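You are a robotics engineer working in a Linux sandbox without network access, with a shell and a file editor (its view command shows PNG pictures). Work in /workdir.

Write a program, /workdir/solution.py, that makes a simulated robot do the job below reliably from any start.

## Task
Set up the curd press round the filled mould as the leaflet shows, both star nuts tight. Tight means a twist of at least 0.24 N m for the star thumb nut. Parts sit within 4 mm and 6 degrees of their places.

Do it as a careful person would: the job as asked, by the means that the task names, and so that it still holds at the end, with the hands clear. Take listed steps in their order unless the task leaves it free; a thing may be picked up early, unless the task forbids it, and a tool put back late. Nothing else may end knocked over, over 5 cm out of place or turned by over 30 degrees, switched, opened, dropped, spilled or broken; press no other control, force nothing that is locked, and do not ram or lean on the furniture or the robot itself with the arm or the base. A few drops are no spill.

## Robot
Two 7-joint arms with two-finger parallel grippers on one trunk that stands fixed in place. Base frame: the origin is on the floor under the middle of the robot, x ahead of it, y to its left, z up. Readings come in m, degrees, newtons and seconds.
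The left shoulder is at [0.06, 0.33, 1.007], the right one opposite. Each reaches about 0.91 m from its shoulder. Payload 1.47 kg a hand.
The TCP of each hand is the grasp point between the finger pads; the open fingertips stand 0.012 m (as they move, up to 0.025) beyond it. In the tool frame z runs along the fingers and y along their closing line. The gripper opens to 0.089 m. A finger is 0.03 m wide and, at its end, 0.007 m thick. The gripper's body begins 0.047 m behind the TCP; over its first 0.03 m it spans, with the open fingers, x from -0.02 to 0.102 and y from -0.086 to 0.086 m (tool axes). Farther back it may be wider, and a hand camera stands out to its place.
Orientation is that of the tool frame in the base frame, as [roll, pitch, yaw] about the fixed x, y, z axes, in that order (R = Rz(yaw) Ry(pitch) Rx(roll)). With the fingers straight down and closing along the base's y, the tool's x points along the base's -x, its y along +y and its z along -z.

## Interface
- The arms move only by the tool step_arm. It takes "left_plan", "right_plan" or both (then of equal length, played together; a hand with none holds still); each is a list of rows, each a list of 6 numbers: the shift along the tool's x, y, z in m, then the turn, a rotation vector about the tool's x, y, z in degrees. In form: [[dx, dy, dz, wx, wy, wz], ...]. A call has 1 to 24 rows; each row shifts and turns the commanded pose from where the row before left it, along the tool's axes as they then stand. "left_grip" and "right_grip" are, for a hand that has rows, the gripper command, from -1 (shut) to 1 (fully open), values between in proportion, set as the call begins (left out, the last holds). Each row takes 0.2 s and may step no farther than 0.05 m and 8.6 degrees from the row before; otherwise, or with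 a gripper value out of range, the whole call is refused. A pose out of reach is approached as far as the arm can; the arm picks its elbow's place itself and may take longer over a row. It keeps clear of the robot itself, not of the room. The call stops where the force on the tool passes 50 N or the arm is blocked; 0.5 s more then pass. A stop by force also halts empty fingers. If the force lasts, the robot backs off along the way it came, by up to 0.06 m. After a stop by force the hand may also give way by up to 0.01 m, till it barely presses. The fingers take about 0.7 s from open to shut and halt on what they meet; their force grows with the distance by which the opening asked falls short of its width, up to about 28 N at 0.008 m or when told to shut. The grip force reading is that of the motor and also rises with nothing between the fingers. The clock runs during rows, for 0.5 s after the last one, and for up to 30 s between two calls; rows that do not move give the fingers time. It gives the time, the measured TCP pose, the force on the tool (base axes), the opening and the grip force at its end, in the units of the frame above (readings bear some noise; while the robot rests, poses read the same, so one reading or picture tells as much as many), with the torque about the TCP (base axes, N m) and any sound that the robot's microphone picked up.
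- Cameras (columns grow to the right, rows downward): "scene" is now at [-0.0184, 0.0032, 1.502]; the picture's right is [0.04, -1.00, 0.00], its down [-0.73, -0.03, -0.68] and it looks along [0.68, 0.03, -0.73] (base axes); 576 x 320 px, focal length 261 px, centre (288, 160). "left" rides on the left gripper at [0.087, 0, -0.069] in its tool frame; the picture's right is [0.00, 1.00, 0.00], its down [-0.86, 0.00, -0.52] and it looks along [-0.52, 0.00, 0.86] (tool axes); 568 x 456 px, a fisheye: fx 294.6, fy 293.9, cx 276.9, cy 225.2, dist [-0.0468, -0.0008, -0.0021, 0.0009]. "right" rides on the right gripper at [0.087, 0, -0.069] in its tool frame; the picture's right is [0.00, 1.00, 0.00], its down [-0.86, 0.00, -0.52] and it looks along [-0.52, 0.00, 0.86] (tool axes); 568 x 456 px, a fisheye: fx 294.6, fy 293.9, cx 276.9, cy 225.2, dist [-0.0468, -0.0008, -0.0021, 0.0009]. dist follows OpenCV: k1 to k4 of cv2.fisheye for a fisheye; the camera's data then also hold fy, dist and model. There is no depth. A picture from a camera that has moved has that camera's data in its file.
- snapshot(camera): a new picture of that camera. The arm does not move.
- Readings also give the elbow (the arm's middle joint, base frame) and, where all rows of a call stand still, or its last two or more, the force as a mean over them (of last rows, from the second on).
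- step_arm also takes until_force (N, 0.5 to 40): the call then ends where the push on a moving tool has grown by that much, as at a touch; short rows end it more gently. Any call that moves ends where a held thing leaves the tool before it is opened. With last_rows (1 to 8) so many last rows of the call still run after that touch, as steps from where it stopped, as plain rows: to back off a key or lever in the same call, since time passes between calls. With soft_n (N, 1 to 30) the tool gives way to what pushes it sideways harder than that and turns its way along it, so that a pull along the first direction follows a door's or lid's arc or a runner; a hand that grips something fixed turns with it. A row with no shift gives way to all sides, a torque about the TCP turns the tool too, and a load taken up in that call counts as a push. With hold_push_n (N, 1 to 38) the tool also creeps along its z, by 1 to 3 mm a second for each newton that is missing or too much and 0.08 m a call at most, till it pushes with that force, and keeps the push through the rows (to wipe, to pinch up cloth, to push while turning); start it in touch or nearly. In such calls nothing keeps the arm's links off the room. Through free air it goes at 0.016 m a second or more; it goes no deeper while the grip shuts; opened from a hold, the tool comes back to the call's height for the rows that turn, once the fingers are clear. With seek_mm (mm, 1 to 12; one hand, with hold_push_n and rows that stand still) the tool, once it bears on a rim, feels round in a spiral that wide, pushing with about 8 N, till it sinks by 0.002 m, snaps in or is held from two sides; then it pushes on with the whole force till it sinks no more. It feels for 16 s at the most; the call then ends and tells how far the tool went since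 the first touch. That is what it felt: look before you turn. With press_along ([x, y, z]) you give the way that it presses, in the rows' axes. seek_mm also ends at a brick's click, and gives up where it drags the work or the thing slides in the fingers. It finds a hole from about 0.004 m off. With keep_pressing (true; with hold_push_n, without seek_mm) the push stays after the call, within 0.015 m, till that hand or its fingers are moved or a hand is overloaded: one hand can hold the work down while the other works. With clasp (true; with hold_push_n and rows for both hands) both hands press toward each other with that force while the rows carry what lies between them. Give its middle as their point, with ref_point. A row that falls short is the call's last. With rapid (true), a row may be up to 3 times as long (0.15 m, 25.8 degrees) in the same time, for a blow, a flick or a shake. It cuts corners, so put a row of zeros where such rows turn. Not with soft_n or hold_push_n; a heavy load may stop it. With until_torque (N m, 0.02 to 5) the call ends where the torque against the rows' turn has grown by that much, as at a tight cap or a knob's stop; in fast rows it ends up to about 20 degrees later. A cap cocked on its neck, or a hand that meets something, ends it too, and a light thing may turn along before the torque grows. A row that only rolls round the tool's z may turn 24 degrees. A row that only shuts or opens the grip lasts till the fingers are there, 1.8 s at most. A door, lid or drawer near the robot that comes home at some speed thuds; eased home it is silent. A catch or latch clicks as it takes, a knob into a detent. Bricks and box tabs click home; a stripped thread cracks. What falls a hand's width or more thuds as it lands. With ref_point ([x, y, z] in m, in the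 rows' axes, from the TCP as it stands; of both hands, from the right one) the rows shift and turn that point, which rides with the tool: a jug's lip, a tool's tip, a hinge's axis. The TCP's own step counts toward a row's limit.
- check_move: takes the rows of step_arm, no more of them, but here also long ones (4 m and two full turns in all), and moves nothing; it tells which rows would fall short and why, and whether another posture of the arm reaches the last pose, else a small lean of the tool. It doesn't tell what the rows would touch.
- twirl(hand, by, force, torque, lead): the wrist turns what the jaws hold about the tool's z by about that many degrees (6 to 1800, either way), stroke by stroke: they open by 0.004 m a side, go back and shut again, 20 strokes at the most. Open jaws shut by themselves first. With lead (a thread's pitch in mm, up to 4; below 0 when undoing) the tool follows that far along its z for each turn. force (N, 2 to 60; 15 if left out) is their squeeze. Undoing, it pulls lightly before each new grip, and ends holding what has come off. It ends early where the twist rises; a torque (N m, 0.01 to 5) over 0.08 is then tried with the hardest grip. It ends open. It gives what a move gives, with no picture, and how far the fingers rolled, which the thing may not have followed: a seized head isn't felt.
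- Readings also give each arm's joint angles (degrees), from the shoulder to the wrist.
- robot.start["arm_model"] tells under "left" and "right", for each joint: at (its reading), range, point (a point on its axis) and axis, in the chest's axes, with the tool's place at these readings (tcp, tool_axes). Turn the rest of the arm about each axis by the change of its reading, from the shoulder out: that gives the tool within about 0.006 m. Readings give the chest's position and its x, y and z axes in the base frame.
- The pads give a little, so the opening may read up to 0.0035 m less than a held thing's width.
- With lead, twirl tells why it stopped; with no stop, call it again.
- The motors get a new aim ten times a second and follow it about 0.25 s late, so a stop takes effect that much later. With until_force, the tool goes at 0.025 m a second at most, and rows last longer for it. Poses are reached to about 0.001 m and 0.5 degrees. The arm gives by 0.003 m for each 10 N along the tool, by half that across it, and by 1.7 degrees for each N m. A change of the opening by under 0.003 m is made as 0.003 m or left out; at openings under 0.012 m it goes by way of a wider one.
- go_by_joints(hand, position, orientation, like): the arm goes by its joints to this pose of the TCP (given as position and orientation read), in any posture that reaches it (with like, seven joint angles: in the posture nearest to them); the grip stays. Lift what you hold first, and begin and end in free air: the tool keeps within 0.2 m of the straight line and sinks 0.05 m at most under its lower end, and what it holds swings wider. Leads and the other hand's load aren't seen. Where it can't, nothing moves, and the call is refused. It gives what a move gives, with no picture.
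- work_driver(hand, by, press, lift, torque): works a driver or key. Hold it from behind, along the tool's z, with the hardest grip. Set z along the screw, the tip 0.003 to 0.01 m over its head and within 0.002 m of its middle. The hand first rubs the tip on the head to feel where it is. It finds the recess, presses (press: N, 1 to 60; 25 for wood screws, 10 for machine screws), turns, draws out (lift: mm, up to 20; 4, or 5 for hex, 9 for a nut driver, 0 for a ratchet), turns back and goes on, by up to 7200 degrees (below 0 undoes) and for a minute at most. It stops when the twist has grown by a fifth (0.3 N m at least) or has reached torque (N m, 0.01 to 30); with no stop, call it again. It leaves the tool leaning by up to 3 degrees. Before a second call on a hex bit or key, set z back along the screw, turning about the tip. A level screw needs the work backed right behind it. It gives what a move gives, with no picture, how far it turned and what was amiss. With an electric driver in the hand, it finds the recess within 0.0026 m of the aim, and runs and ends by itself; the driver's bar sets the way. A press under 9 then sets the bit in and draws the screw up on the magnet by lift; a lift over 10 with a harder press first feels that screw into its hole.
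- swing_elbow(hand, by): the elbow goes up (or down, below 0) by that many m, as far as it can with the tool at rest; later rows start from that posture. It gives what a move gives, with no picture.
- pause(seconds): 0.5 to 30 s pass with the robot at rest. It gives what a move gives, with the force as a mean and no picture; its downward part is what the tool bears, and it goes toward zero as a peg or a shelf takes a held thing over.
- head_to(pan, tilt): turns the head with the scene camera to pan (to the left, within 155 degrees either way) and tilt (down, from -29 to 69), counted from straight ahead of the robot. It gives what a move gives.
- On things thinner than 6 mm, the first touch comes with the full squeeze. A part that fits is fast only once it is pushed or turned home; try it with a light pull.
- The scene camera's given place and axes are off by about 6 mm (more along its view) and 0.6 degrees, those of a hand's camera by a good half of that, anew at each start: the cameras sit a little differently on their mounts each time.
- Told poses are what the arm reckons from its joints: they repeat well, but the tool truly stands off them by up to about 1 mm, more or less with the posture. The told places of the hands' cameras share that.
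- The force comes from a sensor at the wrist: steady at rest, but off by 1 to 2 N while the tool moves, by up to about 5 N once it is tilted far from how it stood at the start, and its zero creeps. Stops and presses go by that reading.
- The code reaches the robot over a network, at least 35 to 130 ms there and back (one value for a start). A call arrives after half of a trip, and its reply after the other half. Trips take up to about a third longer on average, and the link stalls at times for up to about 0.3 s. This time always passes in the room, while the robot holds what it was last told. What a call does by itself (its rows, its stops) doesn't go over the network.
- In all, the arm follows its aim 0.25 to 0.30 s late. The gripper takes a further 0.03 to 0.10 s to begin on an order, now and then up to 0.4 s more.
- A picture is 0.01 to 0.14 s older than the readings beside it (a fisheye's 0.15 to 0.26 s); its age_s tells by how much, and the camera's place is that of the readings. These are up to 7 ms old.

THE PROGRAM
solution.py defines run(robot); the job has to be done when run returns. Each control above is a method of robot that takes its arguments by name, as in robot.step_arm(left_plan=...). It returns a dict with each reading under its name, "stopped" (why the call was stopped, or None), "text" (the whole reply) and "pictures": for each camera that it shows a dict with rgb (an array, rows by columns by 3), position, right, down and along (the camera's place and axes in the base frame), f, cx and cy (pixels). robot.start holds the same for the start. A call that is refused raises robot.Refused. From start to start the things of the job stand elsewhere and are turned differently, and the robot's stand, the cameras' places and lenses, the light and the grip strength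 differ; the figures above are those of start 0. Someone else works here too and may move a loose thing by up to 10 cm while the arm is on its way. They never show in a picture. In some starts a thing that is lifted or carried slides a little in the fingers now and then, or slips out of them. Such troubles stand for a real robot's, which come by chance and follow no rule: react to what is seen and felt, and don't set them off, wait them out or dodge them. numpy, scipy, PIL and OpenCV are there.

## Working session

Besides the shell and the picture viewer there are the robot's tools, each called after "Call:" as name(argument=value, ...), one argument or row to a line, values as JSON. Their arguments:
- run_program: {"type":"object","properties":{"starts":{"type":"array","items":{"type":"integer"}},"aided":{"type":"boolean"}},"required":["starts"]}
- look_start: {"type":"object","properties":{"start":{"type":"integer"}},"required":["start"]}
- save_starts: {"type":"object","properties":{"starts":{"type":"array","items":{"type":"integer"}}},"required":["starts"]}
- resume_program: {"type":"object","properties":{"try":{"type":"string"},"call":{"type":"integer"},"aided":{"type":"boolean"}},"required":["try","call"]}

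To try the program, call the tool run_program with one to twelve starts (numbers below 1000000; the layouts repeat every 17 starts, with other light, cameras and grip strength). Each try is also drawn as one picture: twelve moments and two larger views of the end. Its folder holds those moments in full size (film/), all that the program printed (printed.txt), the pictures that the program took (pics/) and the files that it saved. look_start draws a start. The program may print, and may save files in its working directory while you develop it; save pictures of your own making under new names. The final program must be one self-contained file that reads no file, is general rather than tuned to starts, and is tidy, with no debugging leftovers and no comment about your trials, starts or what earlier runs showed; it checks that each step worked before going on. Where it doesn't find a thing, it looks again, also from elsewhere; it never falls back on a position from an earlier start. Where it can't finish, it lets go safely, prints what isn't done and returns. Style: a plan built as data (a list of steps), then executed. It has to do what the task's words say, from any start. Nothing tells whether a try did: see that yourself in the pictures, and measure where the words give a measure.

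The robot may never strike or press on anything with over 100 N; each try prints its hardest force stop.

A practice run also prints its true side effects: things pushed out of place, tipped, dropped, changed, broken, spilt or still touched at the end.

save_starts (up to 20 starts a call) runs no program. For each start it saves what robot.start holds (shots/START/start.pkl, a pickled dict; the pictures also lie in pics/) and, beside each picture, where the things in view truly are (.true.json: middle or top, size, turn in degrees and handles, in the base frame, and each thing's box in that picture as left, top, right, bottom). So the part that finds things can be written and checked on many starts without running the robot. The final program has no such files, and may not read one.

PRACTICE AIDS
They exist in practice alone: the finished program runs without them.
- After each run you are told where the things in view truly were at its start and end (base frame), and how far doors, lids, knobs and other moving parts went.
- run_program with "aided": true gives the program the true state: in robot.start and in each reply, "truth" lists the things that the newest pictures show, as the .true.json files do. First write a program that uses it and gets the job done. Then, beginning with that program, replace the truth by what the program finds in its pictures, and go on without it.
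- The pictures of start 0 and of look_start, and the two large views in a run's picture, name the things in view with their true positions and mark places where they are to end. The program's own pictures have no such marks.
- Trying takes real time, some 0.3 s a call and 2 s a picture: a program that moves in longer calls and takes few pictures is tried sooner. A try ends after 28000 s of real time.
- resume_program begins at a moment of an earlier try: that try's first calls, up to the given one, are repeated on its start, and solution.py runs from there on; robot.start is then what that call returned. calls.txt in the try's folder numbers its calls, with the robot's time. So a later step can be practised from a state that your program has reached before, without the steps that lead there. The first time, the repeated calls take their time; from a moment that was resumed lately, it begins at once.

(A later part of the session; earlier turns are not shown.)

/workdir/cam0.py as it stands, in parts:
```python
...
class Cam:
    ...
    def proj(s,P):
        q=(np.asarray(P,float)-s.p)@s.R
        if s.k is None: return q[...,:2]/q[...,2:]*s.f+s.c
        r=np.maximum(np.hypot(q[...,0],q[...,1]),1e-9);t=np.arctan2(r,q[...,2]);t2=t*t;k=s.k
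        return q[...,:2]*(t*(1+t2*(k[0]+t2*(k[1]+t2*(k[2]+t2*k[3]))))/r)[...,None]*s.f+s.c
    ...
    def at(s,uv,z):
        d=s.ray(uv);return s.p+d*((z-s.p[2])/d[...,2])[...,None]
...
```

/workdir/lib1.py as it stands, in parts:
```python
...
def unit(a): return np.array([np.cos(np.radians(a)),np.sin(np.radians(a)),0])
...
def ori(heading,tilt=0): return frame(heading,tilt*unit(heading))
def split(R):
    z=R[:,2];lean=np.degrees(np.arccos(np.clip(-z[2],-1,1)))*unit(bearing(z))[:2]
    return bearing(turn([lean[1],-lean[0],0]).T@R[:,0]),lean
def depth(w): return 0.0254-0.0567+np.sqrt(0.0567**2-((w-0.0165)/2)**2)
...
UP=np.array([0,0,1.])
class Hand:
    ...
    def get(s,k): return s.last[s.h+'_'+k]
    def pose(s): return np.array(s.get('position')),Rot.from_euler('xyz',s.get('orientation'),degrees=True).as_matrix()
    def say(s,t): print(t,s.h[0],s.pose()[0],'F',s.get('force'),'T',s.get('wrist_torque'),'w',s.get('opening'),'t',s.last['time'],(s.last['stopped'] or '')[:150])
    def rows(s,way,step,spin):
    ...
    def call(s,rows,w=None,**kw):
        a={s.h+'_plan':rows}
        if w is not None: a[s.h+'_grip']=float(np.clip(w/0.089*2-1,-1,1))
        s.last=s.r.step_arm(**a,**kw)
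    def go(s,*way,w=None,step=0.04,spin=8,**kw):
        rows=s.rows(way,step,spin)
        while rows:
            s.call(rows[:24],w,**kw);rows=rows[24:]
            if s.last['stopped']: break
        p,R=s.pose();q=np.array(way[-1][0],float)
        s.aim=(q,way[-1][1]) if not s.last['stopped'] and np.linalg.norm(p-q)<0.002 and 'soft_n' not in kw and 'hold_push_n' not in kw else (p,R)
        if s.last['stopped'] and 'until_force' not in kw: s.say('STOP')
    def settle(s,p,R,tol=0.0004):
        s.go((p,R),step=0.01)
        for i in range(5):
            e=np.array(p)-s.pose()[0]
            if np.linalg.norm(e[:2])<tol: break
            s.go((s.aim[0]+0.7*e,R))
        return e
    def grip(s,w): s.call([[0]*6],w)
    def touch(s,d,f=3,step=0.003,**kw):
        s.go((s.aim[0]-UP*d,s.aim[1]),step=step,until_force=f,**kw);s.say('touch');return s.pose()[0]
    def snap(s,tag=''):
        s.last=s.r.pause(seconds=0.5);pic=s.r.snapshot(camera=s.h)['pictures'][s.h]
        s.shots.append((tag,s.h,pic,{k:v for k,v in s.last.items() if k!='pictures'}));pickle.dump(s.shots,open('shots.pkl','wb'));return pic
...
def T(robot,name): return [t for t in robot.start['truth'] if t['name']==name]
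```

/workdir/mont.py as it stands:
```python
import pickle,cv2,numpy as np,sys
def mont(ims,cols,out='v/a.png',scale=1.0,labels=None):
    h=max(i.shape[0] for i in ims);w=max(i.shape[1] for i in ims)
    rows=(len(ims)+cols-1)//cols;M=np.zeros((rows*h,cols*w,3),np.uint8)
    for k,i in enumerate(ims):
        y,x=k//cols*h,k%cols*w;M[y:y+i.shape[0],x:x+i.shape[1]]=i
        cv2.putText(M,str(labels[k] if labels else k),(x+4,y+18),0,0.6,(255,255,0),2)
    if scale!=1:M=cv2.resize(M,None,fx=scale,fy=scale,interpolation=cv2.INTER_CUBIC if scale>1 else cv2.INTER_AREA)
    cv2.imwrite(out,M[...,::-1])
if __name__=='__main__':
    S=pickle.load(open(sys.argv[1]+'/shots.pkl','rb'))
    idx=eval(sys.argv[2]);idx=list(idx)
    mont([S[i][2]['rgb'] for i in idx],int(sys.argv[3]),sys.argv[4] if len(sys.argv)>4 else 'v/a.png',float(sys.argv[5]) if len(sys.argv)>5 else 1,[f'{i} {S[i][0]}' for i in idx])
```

View /workdir/v/a.png

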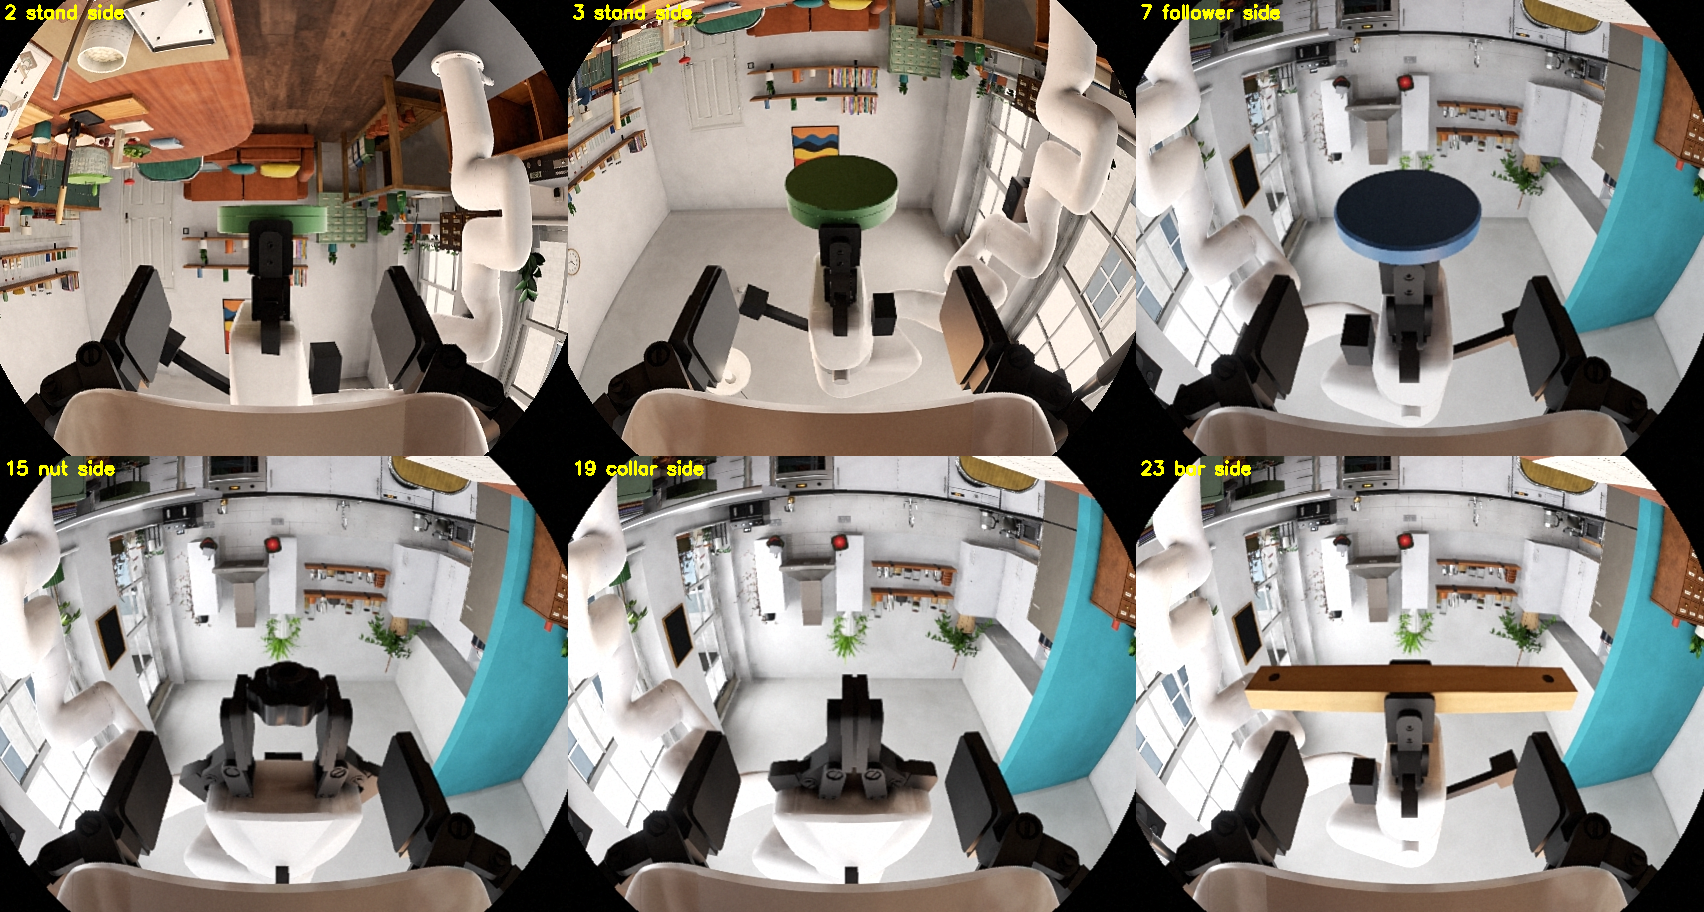

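```bash
cd /workdir
tail -2 runs/013_start12/calls.txt; cat > t.py <<'EOF'
def txt(H): return ' | '.join(l for l in H.last['text'].split('\n') if not l.startswith(('left_','right_','chest','head','time','stopped')))
def seek(H,mm,f,n=3):
    H.call([[0]*6]*n,hold_push_n=f,seek_mm=mm,press_along=list(map(float,H.aim[1].T@-UP)));H.aim=H.pose();H.say('seek');print(txt(H))
def run(robot):
    S=[];L=Hand(robot,'left',S);H=Hand(robot,'right',S)
    H.last=robot.pause(seconds=0.5);H.aim=H.pose()
    def P(n,near=None):
        t=robot.snapshot(camera='right')['truth'];t=[np.array(x['centre']) for x in t if x['name']==n]
        return min(t,key=lambda q:np.linalg.norm(q[:2]-near)) if near is not None else t[0]
    def N():
        t=robot.snapshot(camera='right')['truth'];print([(x['centre'],x['yaw'],x['tilt']) for x in t if x['centre'][2]>0.89])
    H.go((H.aim[0]+UP*0.03,H.aim[1]));H.go(([0.55,-0.3,1.0],ori(-90)),([0.56,-0.45,0.9],ori(-90)))
    c=np.array([0.617,-0.0615,0]);yaw=-97;u=unit(yaw);rod=c-0.1008*u
    t=np.array([0.563,-0.428,0.759]);R=ori(-90,-35);G=np.array([0.006,0,depth(0.019)-0.0035]);g=t-R@G
    H.go((g+UP*0.04,R),w=0.03);H.snap('collar pre');H.go((g,R),step=0.01,until_force=4);H.grip(0);H.say('collar');H.go((g+UP*0.05,R),step=0.01);H.snap('collar held')
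    R2=ori(30,55);q=rod+UP*(0.947+0.007+0.004)-R2@G
    H.go((g+UP*0.15,R),([0.55,-0.35,1.02],ori(0,30)),(q+UP*0.03,R2));H.settle(q,R2);H.snap('collar over');N();H.touch(0.03);N();seek(H,5,4);N();H.snap('collar in');H.grip(0.03);H.go((H.aim[0]+UP*0.06,R2));H.snap('collar put');N()
    R=ori(0,40);G=np.array([-0.004,0,depth(0.036)-0.0035]);t=np.array([0.591,-0.358,0.773]);g=t-R@G
    H.go(([0.55,-0.35,1.02],R),(g+UP*0.04,R),w=0.05);H.snap('nut pre');H.go((g,R),step=0.01,until_force=4);H.grip(0);H.say('nut');H.go((g+UP*0.05,R),step=0.01);H.snap('nut held')
    R2=ori(30,40);q=rod+UP*(0.947+0.012+0.004)-R2@G
    H.go(([0.55,-0.35,1.02],R),(q+UP*0.03,R2));H.settle(q,R2);H.snap('nut over');N();H.touch(0.03);N();seek(H,5,4);N();H.snap('nut in')
EOF
cat lib1.py t.py > solution.py
```

```text
209 366.6 s pause
210 366.7 s snapshot
```

Call:
resume_program(
  try="013_start12",
  call=210,
  aided=true,
)

```text
start 12: the program ran to its end; ended at 437 s after 51 calls; force stops 0; side effects: cp nut1 is still touched; picture: runs/014_start12/film.png
truly, at the start (base frame, m): press base middle [0.617, -0.061, 0.854], turned -97.0 degrees; whey tray middle [0.605, 0.225, 0.769], turned -90.0 degrees; draining stand middle [0.73, 0.384, 0.77], turned 176.0 degrees; cheese mould middle [0.717, 0.144, 0.793], turned 27.0 degrees; follower disc middle [0.72, -0.305, 0.778], turned -90.0 degrees; pressure block middle [0.734, -0.395, 0.782], turned 118.0 degrees; cross bar middle [0.665, -0.228, 0.782], turned 0.0 degrees; brass collar middle [0.563, -0.428, 0.759], turned 179.0 degrees; brass collar middle [0.564, -0.371, 0.768], turned -91.0 degrees; star thumb nut middle [0.63, -0.3, 0.77], turned -90.0 degrees; star thumb nut middle [0.591, -0.358,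 0.77], turned -177.0 degrees
truly, at the end (base frame, m): press base middle [0.617, -0.062, 0.854], turned -97.0 degrees; whey tray middle [0.617, -0.062, 0.797], turned -97.0 degrees; draining stand middle [0.619, -0.062, 0.804], turned 163.0 degrees; cheese mould middle [0.619, -0.063, 0.833], turned 42.0 degrees; follower disc middle [0.62, -0.062, 0.861], turned -100.0 degrees; pressure block middle [0.619, -0.062, 0.875], turned 123.0 degrees; cross bar middle [0.618, -0.061, 0.905], turned 83.0 degrees; brass collar middle [0.606, -0.161, 0.921], turned -119.0 degrees; star thumb nut middle [0.605, -0.161, 0.938], turned 174.0 degrees; star thumb nut middle [0.629, 0.037, 0.944], turned -149.0 degrees; dairy board middle [0.7, -0.02, 0.761], turned -90.0 degrees; curd press leaflet middle [0.975, -0.02, 0.883], turned -90.0 degrees
collar r [ 0.5636 -0.4359  0.7811] F [-0.2, 0.4, 0.1] T [-0.07, -0.05, -0.02] w 0.0183 t 378.1 
[([0.618, -0.062, 0.906], 83.0, 5), ([0.632, 0.037, 0.957], -106.0, 0), ([0.606, -0.161, 0.914], -119.0, 5), ([0.605, -0.161, 0.938], 174.0, 0)]
touch r [0.6109 0.028  0.9632] F [-0.1, 0.3, 0.8] T [-0.04, 0.01, -0.02] w 0.0183 t 395.1 stopped in row 3 (right hand): the force on the tool changed by as much as was asked; the commanded pose now lies on the row's line, as far along as t
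[([0.618, -0.062, 0.906], 83.0, 5), ([0.632, 0.037, 0.954], -106.0, 0), ([0.606, -0.161, 0.914], -119.0, 5), ([0.605, -0.161, 0.938], 174.0, 0)]
seek r [0.608  0.0293 0.9396] F [-0.4, 0.0, 1.1] T [-0.05, -0.03, -0.04] w 0.0183 t 402.7 stopped in row 3 (right hand): it sank and bears again, or is held from two sides; the commanded pose is now the measured one
right joints allow a turn about the tool's z of: [320.0, -330.0] | the right tool went since the first touch: [-0.0034, 0.0009, -0.0233]
[([0.618, -0.061, 0.905], 83.0, 1), ([0.629, 0.038, 0.931], -106.0, 0), ([0.605, -0.16, 0.922], -119.0, 1), ([0.605, -0.161, 0.938], 174.0, 0)]
[([0.618, -0.062, 0.905], 83.0, 0), ([0.628, 0.038, 0.921], -105.0, 0), ([0.605, -0.161, 0.921], -119.0, 0), ([0.605, -0.161, 0.938], 174.0, 0)]
nut r [ 0.5808 -0.358   0.7912] F [-0.2, 0.1, 0.6] T [-0.02, 0.03, -0.01] w 0.0357 t 417.6 
[([0.618, -0.062, 0.905], 83.0, 0), ([0.605, -0.161, 0.938], 174.0, 0), ([0.63, 0.037, 0.961], -149.0, 1)]
touch r [0.6198 0.034  0.9766] F [-0.7, 0.2, 0.2] T [-0.03, -0.02, -0.02] w 0.0357 t 431.6 stopped in row 4 (right hand): the force on the tool changed by as much as was asked; the commanded pose now lies on the row's line, as far along as t
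[([0.618, -0.062, 0.905], 83.0, 0), ([0.605, -0.161, 0.921], -119.0, 0), ([0.605, -0.161, 0.938], 174.0, 0), ([0.63, 0.038, 0.955], -149.0, 1)]
seek r [0.6185 0.0337 0.9656] F [0.0, 1.2, 0.8] T [-0.09, -0.03, -0.04] w 0.0357 t 435.4 stopped in row 3 (right hand): it sank and bears again, or is held from two sides; the commanded pose is now the measured one
right joints allow a turn about the tool's z of: [220.0, -220.0] | the right tool went since the first touch: [-0.0011, 0.0002, -0.0109]
[([0.618, -0.061, 0.905], 83.0, 0), ([0.606, -0.161, 0.921], -119.0, 0), ([0.605, -0.161, 0.938], 174.0, 0), ([0.629, 0.037, 0.944], -149.0, 0)]
```

```bash
cd /workdir
tail -2 runs/014_start12/calls.txt; cat > t.py <<'EOF'
def run(robot):
    S=[];L=Hand(robot,'left',S);H=Hand(robot,'right',S)
    H.last=robot.pause(seconds=0.5);H.aim=H.pose()
    def N():
        t=robot.snapshot(camera='right')['truth'];return [(x['centre'],x['yaw'],x['tilt']) for x in t if x['centre'][2]>0.89 and 'nut' in x['name'] and x['centre'][1]>0]
    G=np.array([-0.004,0,depth(0.036)-0.0035]);p,R=H.pose();n=p+R@G
    h0=30;st=360/7*2
    for i in range(26):
        a=h0+st/2;b=h0-st/2
        way=lambda a,b,dz=0:[(n+UP*dz*k/13-ori(a+(b-a)*k/13,40)@G,ori(a+(b-a)*k/13,40)) for k in range(1,14)]
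        if i==0: a=h0
        dz=-0.00125*(a-b)/360
        H.go(*way(a,b,dz),spin=8.5,until_torque=0.3);s=H.last['stopped'];r=(np.round(split(H.pose()[1])[0],1),H.get('force'),H.get('wrist_torque'),H.get('opening'));n=n+UP*dz
        H.grip(0.046);print(i,r,s,N(),H.last['time'])
        if s: break
        H.go(*way(b,h0+st/2),spin=8.5);H.grip(0)
    H.snap('end')
EOF
cat lib1.py t.py > solution.py
```

```text
260 436.6 s pause
261 436.7 s snapshot
```

Call:
resume_program(
  try="014_start12",
  call=261,
  aided=true,
)

```text
start 12: the program ran to its end; ended at 665 s after 103 calls; force stops 0; side effects: none; picture: runs/015_start12/film.png
truly, at the start (base frame, m): press base middle [0.617, -0.061, 0.854], turned -97.0 degrees; whey tray middle [0.605, 0.225, 0.769], turned -90.0 degrees; draining stand middle [0.73, 0.384, 0.77], turned 176.0 degrees; cheese mould middle [0.717, 0.144, 0.793], turned 27.0 degrees; follower disc middle [0.72, -0.305, 0.778], turned -90.0 degrees; pressure block middle [0.734, -0.395, 0.782], turned 118.0 degrees; cross bar middle [0.665, -0.228, 0.782], turned 0.0 degrees; brass collar middle [0.563, -0.428, 0.759], turned 179.0 degrees; brass collar middle [0.564, -0.371, 0.768], turned -91.0 degrees; star thumb nut middle [0.63, -0.3, 0.77], turned -90.0 degrees; star thumb nut middle [0.591, -0.358, 0.77], turned -177.0 degrees
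truly, at the end (base frame, m): press base middle [0.609, -0.035, 0.854], turned -105.0 degrees; whey tray middle [0.608, -0.035, 0.797], turned -105.0 degrees; draining stand middle [0.61, -0.035, 0.804], turned 155.0 degrees; cheese mould middle [0.61, -0.036, 0.833], turned 34.0 degrees; follower disc middle [0.61, -0.035, 0.861], turned -108.0 degrees; pressure block middle [0.609, -0.035, 0.875], turned 115.0 degrees; cross bar middle [0.609, -0.034, 0.905], turned 75.0 degrees; star thumb nut middle [0.583, -0.131, 0.938], turned 165.0 degrees; star thumb nut middle [0.634, 0.062, 0.94], turned 104.0 degrees; dairy board middle [0.7, -0.02, 0.761], turned -90.0 degrees; curd press leaflet middle [0.975, -0.02, 0.883], turned -90.0 degrees
0 (np.float64(-21.5), [0.5, 2.8, -0.5], [0.02, -0.06, 0.06], 0.0357) None [([0.629, 0.037, 0.944], 159.0, 0)] 442.1
1 (np.float64(-21.4), [1.6, 4.3, 0.0], [0.01, -0.04, 0.09], 0.0369) None [([0.628, 0.038, 0.943], 57.0, 0)] 458.7
2 (np.float64(-21.2), [2.2, 5.9, 0.2], [0.04, 0.02, 0.14], 0.036) None [([0.628, 0.038, 0.943], -49.0, 0)] 475.4
3 (np.float64(-21.0), [-3.3, 2.2, -1.9], [0.24, 0.1, 0.02], 0.036) None [([0.628, 0.038, 0.943], -143.0, 0)] 492.6
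4 (np.float64(-21.2), [1.1, 5.4, -0.1], [0.22, -0.02, 0.1], 0.0369) None [([0.628, 0.038, 0.942], 114.0, 0)] 509.2
5 (np.float64(-21.2), [-3.9, 1.1, 0.3], [-0.03, -0.07, -0.01], 0.036) None [([0.628, 0.038, 0.942], 10.0, 0)] 525.0
6 (np.float64(-21.2), [-4.4, 0.3, -0.1], [-0.01, 0.07, 0.01], 0.0369) None [([0.628, 0.038, 0.942], -91.0, 0)] 540.5
7 (np.float64(-21.1), [-2.9, 2.5, 2.1], [-0.01, 0.0, 0.05], 0.036) None [([0.628, 0.038, 0.941], 161.0, 0)] 556.4
8 (np.float64(-21.3), [0.3, 5.4, -0.1], [0.02, 0.02, 0.11], 0.0369) None [([0.629, 0.038, 0.941], 59.0, 0)] 572.1
9 (np.float64(-21.1), [-1.6, 3.8, -0.1], [-0.12, 0.1, 0.11], 0.0369) None [([0.631, 0.039, 0.941], -43.0, 0)] 588.0
10 (np.float64(-20.6), [-3.4, 4.1, 1.2], [0.04, 0.04, 0.08], 0.036) None [([0.631, 0.039, 0.94], -112.0, 0)] 603.9
11 (np.float64(-20.9), [0.7, 6.4, 0.2], [-0.04, 0.05, 0.21], 0.0369) None [([0.633, 0.04, 0.94], 172.0, 0)] 619.9
12 (np.float64(-20.4), [-5.0, 7.0, 3.3], [0.19, -0.06, 0.19], 0.0363) None [([0.633, 0.042, 0.94], 110.0, 0)] 635.7
13 (np.float64(-20.8), [3.4, 9.0, -0.5], [0.19, -0.05, 0.27], 0.036) None [([0.642, 0.044, 0.94], 75.0, 0)] 652.2
STOP r [0.6147 0.0348 0.9674] F [-0.8, -0.5, 0.4] T [-0.03, -0.04, -0.03] w 0.0 t 662.9 stopped in row 8 (right hand): the held thing left the tool; the commanded pose is now the measured one
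14 (np.float64(51.9), [-0.8, -0.5, 0.4], [-0.03, -0.04, -0.03], 0.0) stopped in row 8 (right hand): the held thing left the tool; the commanded pose is now the measured one [([0.634, 0.062, 0.94], 104.0, 0)] 664.1
```

```bash
cd /workdir; cat > t.py <<'EOF'
def run(robot):
    S=[];L=Hand(robot,'left',S);H=Hand(robot,'right',S)
    H.last=robot.pause(seconds=0.5);H.aim=H.pose()
    def N():
        t=robot.snapshot(camera='right')['truth'];return [(x['centre'],x['yaw']) for x in t if x['centre'][2]>0.89 and 'nut' in x['name'] and x['centre'][1]>0]
    G=np.array([-0.004,0,depth(0.036)-0.0035]);p,R=H.pose();n=p+R@G
    h0=30;st=360/7*2
    for i in range(9):
        a=h0+st/2;b=h0-st/2
        way=lambda a,b,dz=0:[(n+UP*dz*k/13-ori(a+(b-a)*k/13,40)@G,ori(a+(b-a)*k/13,40)) for k in range(1,14)]
        if i==0: a=h0
        p,R=H.pose();t0=H.last['time'];F0=H.get('force')
        w=R.T@UP*(b-a)/13
        H.call([[0,0,0,*map(float,w)]]*13,soft_n=1.5 if i<5 else 3,ref_point=list(map(float,G)),**({'until_torque':0.3} if i%2 else {}));H.aim=H.pose();p,R=H.pose()
        s=H.last['stopped'];r=(F0,np.round(split(R)[0],1),np.round(np.linalg.norm(split(R)[1]),1),(p+R@G-n)*1e3,H.get('force'),H.get('wrist_torque'),H.get('opening'),round(H.last['time']-t0,1));n=n+UP*0.00125*(b-a)/360
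        H.grip(0.046);print(i,*r,s,N(),H.last['time'])
        if s: break
        H.go(*way(split(R)[0],h0+st/2),spin=8.5);H.grip(0)
    H.snap('end')
EOF
cat lib1.py t.py > solution.py
```

```text
(no output)
```

Call:
resume_program(
  try="014_start12",
  call=261,
  aided=true,
)

```text
start 12: the program ran to its end; ended at 558 s after 57 calls; force stops 0; side effects: cp nut1 is still touched; picture: runs/016_start12/film.png
truly, at the start (base frame, m): press base middle [0.617, -0.061, 0.854], turned -97.0 degrees; whey tray middle [0.605, 0.225, 0.769], turned -90.0 degrees; draining stand middle [0.73, 0.384, 0.77], turned 176.0 degrees; cheese mould middle [0.717, 0.144, 0.793], turned 27.0 degrees; follower disc middle [0.72, -0.305, 0.778], turned -90.0 degrees; pressure block middle [0.734, -0.395, 0.782], turned 118.0 degrees; cross bar middle [0.665, -0.228, 0.782], turned 0.0 degrees; brass collar middle [0.563, -0.428, 0.759], turned 179.0 degrees; brass collar middle [0.564, -0.371, 0.768], turned -91.0 degrees; star thumb nut middle [0.63, -0.3, 0.77], turned -90.0 degrees; star thumb nut middle [0.591, -0.358, 0.77], turned -177.0 degrees
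truly, at the end (base frame, m): press base middle [0.619, -0.062, 0.854], turned -98.0 degrees; whey tray middle [0.619, -0.062, 0.797], turned -98.0 degrees; draining stand middle [0.622, -0.063, 0.804], turned 162.0 degrees; cheese mould middle [0.621, -0.063, 0.833], turned 41.0 degrees; follower disc middle [0.622, -0.063, 0.861], turned -101.0 degrees; pressure block middle [0.621, -0.062, 0.875], turned 122.0 degrees; cross bar middle [0.62, -0.062, 0.905], turned 82.0 degrees; star thumb nut middle [0.606, -0.161, 0.938], turned 172.0 degrees; star thumb nut middle [0.633, 0.037, 0.941], turned -169.0 degrees; dairy board middle [0.7, -0.02, 0.761], turned -90.0 degrees; curd press leaflet middle [0.975, -0.02, 0.883], turned -90.0 degrees
0 [-0.6, 0.5, 0.2] -21.4 39.9 [ 0.4269  0.6546 -0.3184] [-0.5, 1.2, -0.2] [0.0, -0.05, 0.01] 0.0357 3.3 None [([0.629, 0.037, 0.944], 159.0)] 442.1
1 [2.1, 1.0, 1.2] -22.5 38.6 [-0.8992  1.0356 -0.1712] [0.7, 2.8, -2.2] [0.09, 0.02, 0.06] 0.0369 3.2 None [([0.628, 0.038, 0.943], 56.0)] 455.8
2 [0.1, 0.4, 0.1] -20.2 40.5 [-1.2523  1.0132  0.4311] [0.0, 4.5, 0.4] [-0.1, 0.13, 0.07] 0.036 3.2 None [([0.628, 0.038, 0.943], -48.0)] 469.4
3 [-0.4, 0.4, 0.3] -20.6 39.6 [-2.4132  1.5254 -0.08  ] [-1.1, 6.0, 0.1] [0.01, 0.0, 0.09] 0.0369 3.3 None [([0.629, 0.037, 0.943], -149.0)] 482.4
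4 [-2.8, 1.3, 0.2] -20.7 39.1 [-1.6337  1.1708  0.9883] [0.0, 8.1, 0.0] [0.2, 0.0, 0.13] 0.0369 3.2 None [([0.631, 0.037, 0.942], 117.0)] 495.8
5 [-0.8, 0.0, 0.1] -20.3 39.6 [-1.8366  0.4322  1.4355] [1.1, 8.8, 0.0] [0.28, -0.09, 0.2] 0.036 3.5 None [([0.633, 0.036, 0.942], 38.0)] 508.9
6 [1.4, -0.8, 0.1] -20.8 38.8 [-1.652   0.8373 -0.4509] [0.7, 9.4, 0.1] [0.11, 0.01, 0.2] 0.036 3.2 None [([0.634, 0.036, 0.942], -48.0)] 522.2
7 [2.0, 0.7, 1.5] -21.3 38.9 [ 0.2612  1.4772 -0.6759] [0.2, 8.1, -0.1] [0.04, -0.08, 0.17] 0.036 3.7 None [([0.636, 0.035, 0.942], -113.0)] 535.9
8 [1.9, -1.0, 0.5] -21.1 39.5 [-1.5556  1.9046  1.1879] [0.7, 9.7, 0.2] [0.24, 0.0, 0.19] 0.036 3.2 None [([0.634, 0.037, 0.941], 156.0)] 548.9
```

```bash
cd /workdir; tail -22 runs/015_start12/calls.txt
```

```text
343 625.6 s step_arm
344 626.7 s step_arm
345 627.7 s step_arm
346 633.2 s step_arm
347 634.2 s step_arm
348 635.7 s step_arm
349 635.8 s snapshot
350 641.2 s step_arm
351 642.3 s step_arm
352 643.8 s step_arm
353 649.3 s step_arm
354 650.3 s step_arm
355 652.2 s step_arm
356 652.3 s snapshot
357 657.8 s step_arm
358 658.8 s step_arm
359 660.2 s step_arm
360 662.9 s step_arm
361 664.1 s step_arm
362 664.2 s snapshot
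363 665.3 s pause
364 665.4 s snapshot
```

```bash
cd /workdir; python3 - <<'EOF'
import pickle,cv2,glob
from mont import mont
ims=[];lab=[]
S=pickle.load(open('runs/014_start12/shots.pkl','rb'))
for i in (2,3,6,8): ims.append(S[i][2]['rgb']);lab.append(S[i][0])
S=pickle.load(open('runs/016_start12/shots.pkl','rb'));ims.append(S[0][2]['rgb']);lab.append('016 end')
f=sorted(glob.glob('runs/016_start12/pics/*.png'));print(f[-4:]);ims.append(cv2.imread(f[-2])[...,::-1]);lab.append('open')
mont(ims,3,'v/a.png',1,lab)
EOF
ls -la --time-style=full-iso runs/016_start12 runs/015_start12 | head -30
```

```text
['runs/016_start12/pics/351_right.png', 'runs/016_start12/pics/357_right.png', 'runs/016_start12/pics/364_right.png', 'runs/016_start12/pics/369_right.png']
runs/015_start12:
total 2388
drwxr-xr-x  4 agent agent    4096 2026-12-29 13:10:29.735606740 +0000 .
drwxr-xr-x 35 agent agent    4096 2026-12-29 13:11:34.895609488 +0000 ..
-rw-r--r--  1 agent agent    7325 1970-01-01 00:00:00.000000000 +0000 calls.txt
drwxr-xr-x  2 agent agent    4096 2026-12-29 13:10:29.683606737 +0000 film
-rw-r--r--  1 agent agent 1622965 1970-01-01 00:00:00.000000000 +0000 film.png
drwxr-xr-x  2 agent agent    4096 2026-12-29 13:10:11.441158533 +0000 pics
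-rw-r--r--  1 agent agent    2015 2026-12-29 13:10:09.847605901 +0000 printed.txt
-rw-r--r--  1 agent agent  781011 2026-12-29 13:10:11.456061124 +0000 shots.pkl
-rw-r--r--  1 agent agent    4919 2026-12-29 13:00:23.713230737 +0000 solution.py

runs/016_start12:
total 1916
drwxr-xr-x  4 agent agent    4096 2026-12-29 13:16:17.579621411 +0000 .
drwxr-xr-x 35 agent agent    4096 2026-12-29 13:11:34.895609488 +0000 ..
-rw-r--r--  1 agent agent    6359 1970-01-01 00:00:00.000000000 +0000 calls.txt
drwxr-xr-x  2 agent agent    4096 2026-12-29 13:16:17.563621410 +0000 film
-rw-r--r--  1 agent agent 1142564 1970-01-01 00:00:00.000000000 +0000 film.png
drwxr-xr-x  2 agent agent    4096 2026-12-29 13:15:28.336700614 +0000 pics
-rw-r--r--  1 agent agent    1307 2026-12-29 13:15:10.247618571 +0000 printed.txt
-rw-r--r--  1 agent agent  781137 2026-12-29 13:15:28.350805284 +0000 shots.pkl
-rw-r--r--  1 agent agent    5181 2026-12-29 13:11:34.909738324 +0000 solution.py
```

View /workdir/v/a.png

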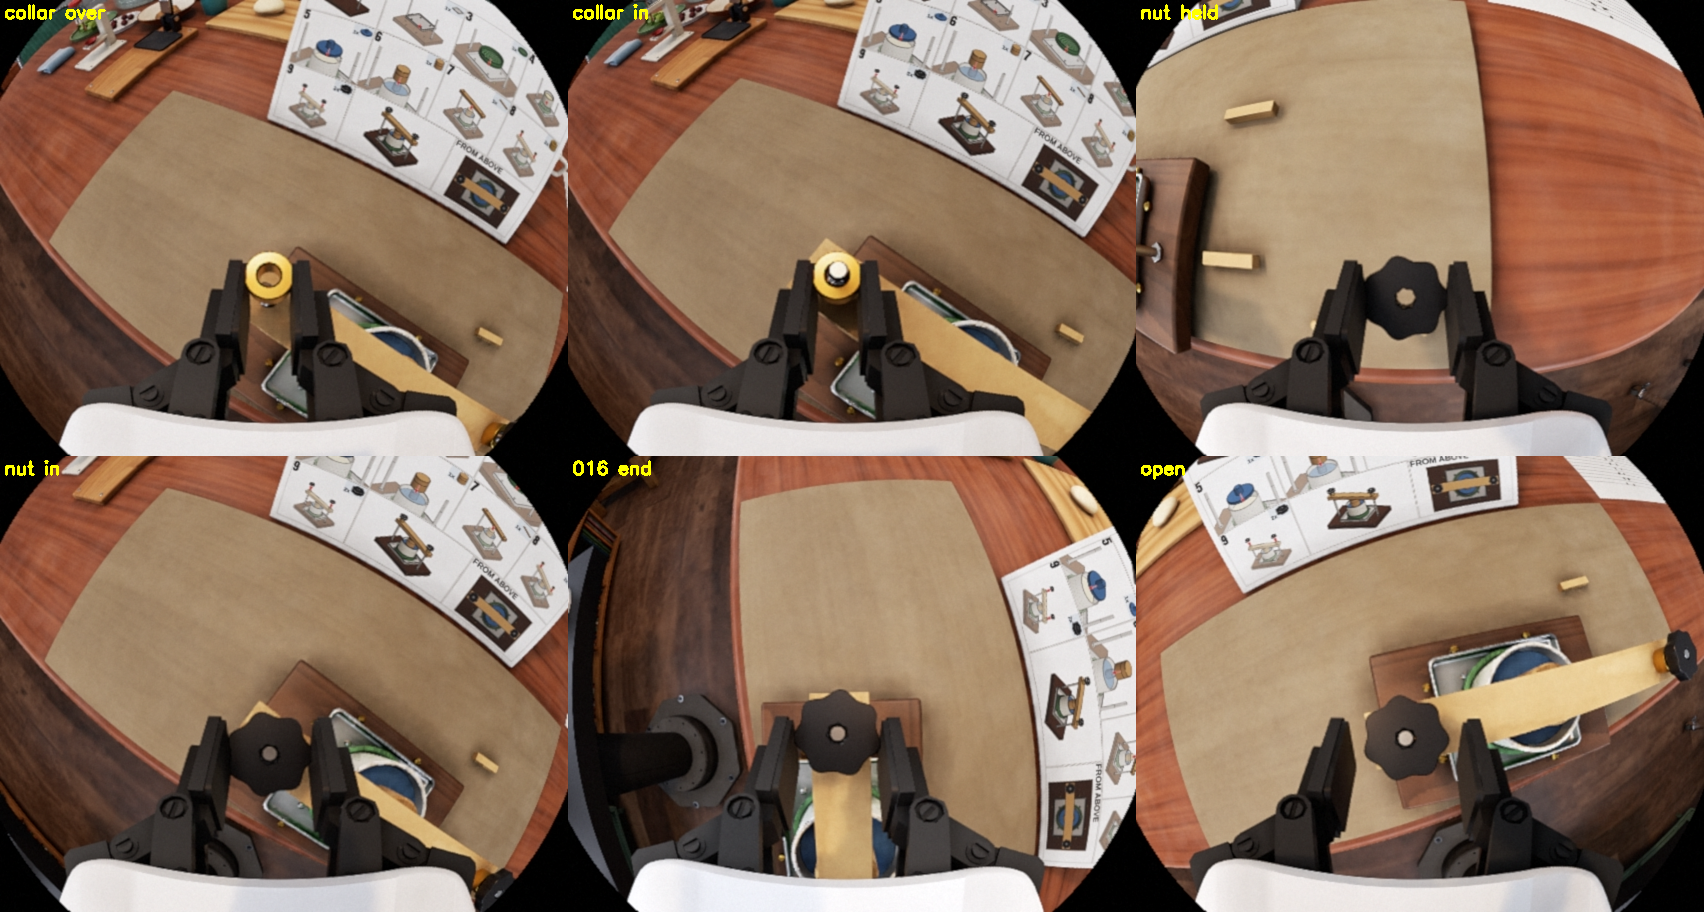

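```bash
cd /workdir; python3 - <<'EOF'
import pickle,json,glob
from lib1 import *
from cam0 import Cam
G=np.array([-0.004,0,depth(0.036)-0.0035])
for r,i in(('014',8),('016',0)):
    S=pickle.load(open(f'runs/{r}_start12/shots.pkl','rb'));t,h,pic,rd=S[i]
    p=np.array(rd['right_position']);R=Rot.from_euler('xyz',rd['right_orientation'],degrees=True).as_matrix()
    print(p,split(R),p+R@G,rd['right_force'],rd['right_joint angles'],Cam(pic).proj(p+R@G),Cam(pic).at([269,297 if i else 279],0.951))
EOF
```

```text
[0.6185 0.0337 0.9656] (np.float64(30.0908087133056), array([34.7346, 19.839 ])) [0.6276 0.0389 0.9469] [-0.5, 0.7, 0.6] [69.2, 22.4, -36.4, 111.1, 32.7, 12.4, -20.1] [275.2012 299.9468] [0.6278 0.0419 0.951 ]
[0.6287 0.0195 0.9623] (np.float64(80.36429323174447), array([ 6.6608, 38.7315])) [0.6304 0.0296 0.9435] [2.3, 0.3, -0.4] [-9.5, 30.8, 41.0, 96.4, 20.5, 38.2, -71.0] [273.4488 297.7534] [0.6302 0.0383 0.951 ]
```

```bash
cd /workdir; for r in 007_start0 007_start4 007_start8 009_start12 010_start12 011_start12 012_start12 013_start12 014_start12 015_start12 016_start12; do echo $r $(stat -c %y runs/$r/solution.py | cut -c12-19) $(stat -c %y runs/$r/printed.txt | cut -c12-19) $(stat -c %y runs/$r | cut -c12-19) $(ls runs/$r/pics/*.png | wc -l) $(tail -1 runs/$r/calls.txt); done
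```

```text
007_start0 11:50:12 11:51:02 11:51:09 9 52 54.6 s step_arm
007_start4 11:50:30 11:50:30 11:51:06 9 23 31.7 s snapshot
007_start8 11:50:30 11:50:30 11:51:05 9 23 31.4 s snapshot
009_start12 12:17:22 12:21:11 12:21:40 24 139 198.0 s snapshot
010_start12 12:23:08 12:27:45 12:28:26 22 165 223.5 s snapshot
011_start12 12:29:07 12:31:31 12:32:12 22 159 213.6 s snapshot
012_start12 12:32:49 12:36:35 12:37:18 11 189 248.7 s snapshot
013_start12 12:38:03 12:42:56 12:43:12 11 210 366.7 s snapshot
014_start12 12:46:14 12:52:06 12:52:55 17 261 436.7 s snapshot
015_start12 13:00:23 13:10:09 13:10:29 17 364 665.4 s snapshot
016_start12 13:11:34 13:15:10 13:16:17 11 318 558.2 s snapshot
```

```bash
cd /workdir
cat > t.py <<'EOF'
def run(robot):
    S=[];L=Hand(robot,'left',S);H=Hand(robot,'right',S)
    H.last=robot.pause(seconds=0.5);H.aim=H.pose()
    def N():
        t=robot.snapshot(camera='right')['truth'];return [(x['centre'],x['yaw']) for x in t if x['centre'][2]>0.89 and 'nut' in x['name'] and x['centre'][1]>0]
    G=np.array([-0.004,0,depth(0.036)-0.0035]);p,R=H.pose();n=p+R@G
    H.grip(0.046);T=40
    G=np.array([-0.003,0,depth(0.036)-0.011])
    h0=30;st=360/7*2;a=h0+st/2;b=h0-st/2
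    def arc(a,b,dz,**k):
        m=int(np.ceil(abs(a-b)/8.4));rows=[];p,R=H.aim
        for i in range(1,m+1):
            Q=ori(a+(b-a)*i/m,T);q=n+UP*dz*i/m-Q@G
            rows.append([*map(float,R.T@(q-p)),*map(float,Rot.from_matrix(R.T@Q).as_rotvec(degrees=True))]);p,R=q,Q
        H.call(rows,**k);H.aim=(p,R) if not H.last['stopped'] else H.pose()
    R=ori(30,T);H.go((n-R@G,R));arc(30,a,0)
    for i in range(26):
        p,R=H.pose();e0=(p+R@G-n)*1e3
        if np.linalg.norm(e0)>1: H.aim=H.pose();H.go((n-ori(a,T)@G,ori(a,T)))
        H.grip(0);F0=H.get('force');dz=-0.00125*st/360
        arc(a,b,dz,until_torque=0.3);p,R=H.pose();n=n+UP*dz;s=H.last['stopped']
        print(i,e0.round(1),F0,np.round(split(R)[0],1),((p+R@G-n)*1e3).round(1),H.get('force'),H.get('wrist_torque'),H.get('opening'),s,N() if i%4==0 or s else '',H.last['time'])
        H.grip(0.046)
        if s: break
        arc(b,a,0)
    H.snap('end')
EOF
cat lib1.py t.py > solution.py
```

```text
(no output)
```

Call:
resume_program(
  try="014_start12",
  call=261,
  aided=true,
)

```text
start 12: the program ran to its end; ended at 696 s after 135 calls; force stops 0; side effects: none; picture: runs/017_start12/film.png
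truly, at the start (base frame, m): press base middle [0.617, -0.061, 0.854], turned -97.0 degrees; whey tray middle [0.605, 0.225, 0.769], turned -90.0 degrees; draining stand middle [0.73, 0.384, 0.77], turned 176.0 degrees; cheese mould middle [0.717, 0.144, 0.793], turned 27.0 degrees; follower disc middle [0.72, -0.305, 0.778], turned -90.0 degrees; pressure block middle [0.734, -0.395, 0.782], turned 118.0 degrees; cross bar middle [0.665, -0.228, 0.782], turned 0.0 degrees; brass collar middle [0.563, -0.428, 0.759], turned 179.0 degrees; brass collar middle [0.564, -0.371, 0.768], turned -91.0 degrees; star thumb nut middle [0.63, -0.3, 0.77], turned -90.0 degrees; star thumb nut middle [0.591, -0.358, 0.77], turned -177.0 degrees
truly, at the end (base frame, m): press base middle [0.617, -0.061, 0.854], turned -97.0 degrees; whey tray middle [0.617, -0.062, 0.797], turned -97.0 degrees; draining stand middle [0.62, -0.062, 0.803], turned 163.0 degrees; cheese mould middle [0.619, -0.062, 0.833], turned 42.0 degrees; follower disc middle [0.62, -0.062, 0.86], turned -100.0 degrees; pressure block middle [0.619, -0.061, 0.874], turned 123.0 degrees; cross bar middle [0.618, -0.061, 0.905], turned 83.0 degrees; brass collar middle [0.606, -0.16, 0.922], turned -119.0 degrees; star thumb nut middle [0.605, -0.16, 0.938], turned 173.0 degrees; star thumb nut middle [0.629, 0.038, 0.935], turned 105.0 degrees; dairy board middle [0.7, -0.02, 0.761], turned -90.0 degrees; curd press leaflet middle [0.975, -0.02, 0.883], turned -90.0 degrees
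 [-0.7 -0.  -0.7] [-0.1, 0.6, 0.0] -21.7 [-1.6  1.3 -1.5] [-0.9, 4.1, 0.4] [0.19, 0.02, 0.08] 0.0363 None  515.4
8 [-1.6 -0.3 -1.9] [-2.7, -0.8, 0.3] -21.3 [-1.   1.4  0.2] [-2.0, 2.4, 0.3] [-0.15, 0.02, 0.03] 0.0363 None [([0.628, 0.038, 0.941], 2.0)] 525.9
9 [-0.2 -0.9 -0. ] [-0.4, 0.1, 0.1] -21.4 [-1.5  1.8 -0.1] [-2.5, 2.7, 0.4] [0.16, -0.07, 0.06] 0.0369 None  535.1
10 [-1.7 -0.1  0.1] [-2.8, -0.6, 0.1] -21.2 [-1.7  1.7 -1.1] [-2.9, 0.6, 0.5] [0.05, 0.12, 0.01] 0.036 None  545.1
11 [-0.6  0.1 -1.1] [-0.5, 0.1, 0.0] -21.6 [-0.4  1.2  0.1] [0.2, 1.7, 0.2] [0.21, -0.03, 0.02] 0.0369 None  554.6
12 [-0.7 -0.7 -0. ] [-0.6, 0.1, -0.1] -21.8 [-0.3  1.1 -0.4] [-0.9, 1.0, -0.1] [0.29, -0.05, 0.04] 0.036 None [([0.628, 0.038, 0.939], -50.0)] 564.7
13 [-0.6  0.6 -0.7] [-0.5, 0.2, -0.1] -21.6 [-1.   1.4  0.3] [-2.3, 2.7, 1.5] [0.18, 0.04, 0.09] 0.0369 None  574.3
14 [-0.8 -0.4 -0.5] [-0.6, 0.2, 2.4] -21.5 [-0.8  1.5  0.4] [-3.4, 1.3, 2.5] [0.22, -0.08, 0.07] 0.036 None  584.4
15 [-0.6 -0.4 -1.2] [-0.2, 0.2, -0.1] -21.6 [-1.   1.7  0.2] [-2.5, 1.1, -0.1] [0.25, -0.05, 0.04] 0.0363 None  594.2
16 [ 0.  -0.1  0.6] [-0.1, -0.1, 0.1] -21.6 [-1.4  1.6 -0.4] [-1.7, 2.0, 1.6] [0.24, -0.1, 0.08] 0.0363 None [([0.629, 0.038, 0.938], -104.0)] 603.3
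17 [-1.6 -0.3 -1.2] [-0.5, 0.0, -0.1] -21.5 [-1.1  1.7 -0.2] [-1.7, 2.7, 0.0] [0.25, -0.04, 0.09] 0.036 None  613.3
18 [ 0.6 -0.7 -0.4] [-0.4, 0.0, 0.1] -21.3 [-1.1  1.8 -0.3] [-1.5, 3.4, -0.1] [0.32, -0.06, 0.1] 0.0369 None  622.6
19 [-1.2 -0.8 -0.1] [-0.5, 0.1, -0.1] -21.5 [-1.   1.9 -1. ] [-1.4, 2.3, 0.2] [-0.01, 0.04, 0.07] 0.0357 None  633.4
20 [-0.6 -0.6 -0.7] [-0.6, 0.2, 0.0] -21.5 [-0.1  1.3 -1.1] [-1.0, 1.3, -0.1] [0.25, -0.06, 0.03] 0.0369 None [([0.629, 0.038, 0.936], -154.0)] 643.3
21 [ 0.1  0.2 -1.1] [0.2, 0.1, -0.3] -21.4 [-1.   1.9 -0.6] [-1.2, 3.5, 0.2] [0.18, -0.07, 0.05] 0.036 None  653.1
22 [-0.9  0.3  0.3] [-1.0, -0.2, 2.5] -21.2 [-1.2  1.9 -0.9] [-0.7, 4.5, 0.4] [0.18, 0.07, 0.07] 0.0363 None  662.8
23 [-0.3 -1.6 -2. ] [-0.1, 0.3, -0.1] -21.5 [-0.5  1.6 -0. ] [0.1, 1.8, 1.4] [0.02, -0.01, 0.09] 0.0369 None  674.1
24 [-1.   0.6 -0.4] [-0.7, -0.3, -0.3] -21.4 [-1.4  2.1  0.1] [-2.4, 2.3, 1.3] [-0.08, -0.01, 0.16] 0.036 None [([0.629, 0.038, 0.935], 157.0)] 684.4
25 [-0.2 -0.8 -0.5] [2.3, 1.0, 0.2] 7.7 [-0.6  1.3 -0.8] [1.6, 1.2, -0.1] [0.03, -0.13, -0.09] 0.0363 stopped in row 11 (right hand): the torque grew by the amount asked; the commanded pose is now the measured one [([0.629, 0.038, 0.935], 105.0)] 693.2
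```

```bash
cd /workdir
python3 - <<'EOF'
import pickle,cv2,glob
from mont import mont
S=pickle.load(open('runs/005_start15/shots.pkl','rb'));print([(i,s[0],s[1],s[3][s[1]+'_opening']) for i,s in enumerate(S[:16])])
st=pickle.load(open('shots/0/start.pkl','rb'));print(st['arm_model']['left']['range'])
S2=pickle.load(open('runs/009_start12/shots.pkl','rb'))
ims=[cv2.resize((255*(s[2]['rgb'][255:456,20:290]/255.)**0.55).astype('uint8'),None,fx=3.1,fy=3.1,interpolation=cv2.INTER_CUBIC) for s in (S[1],S2[6])]
ims+=[cv2.resize((255*(s[2]['rgb'][255:456,270:540]/255.)**0.55).astype('uint8'),None,fx=3.1,fy=3.1,interpolation=cv2.INTER_CUBIC) for s in (S[1],S2[6])]
mont([ims[0],ims[2],ims[1],ims[3]],2,'v/a.png',1)
EOF
```

```text
[(0, 'cal', 'right', 0.0889), (1, 'w0.089', 'right', 0.0889), (2, 'w0.07', 'right', 0.07), (3, 'w0.05', 'right', 0.0499), (4, 'w0.03', 'right', 0.0299), (5, 'w0.015', 'right', 0.0152), (6, 'w0', 'right', 0.0), (7, 'parts', 'left', 0.0889), (8, 'parts', 'left', 0.0889), (9, 'parts', 'left', 0.0889), (10, 'parts', 'left', 0.0889), (11, 'parts', 'left', 0.0889), (12, 'parts', 'left', 0.0889), (13, 'parts', 'left', 0.0889), (14, 'tray pre', 'left', 0.0196), (15, 'tray at', 'left', 0.0196)]
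[[-175.0, 175.0], [-116.0, 118.0], [-175.0, 175.0], [-3.0, 181.0], [-175.0, 175.0], [-95.0, 178.0], [-175.0, 175.0]]
```

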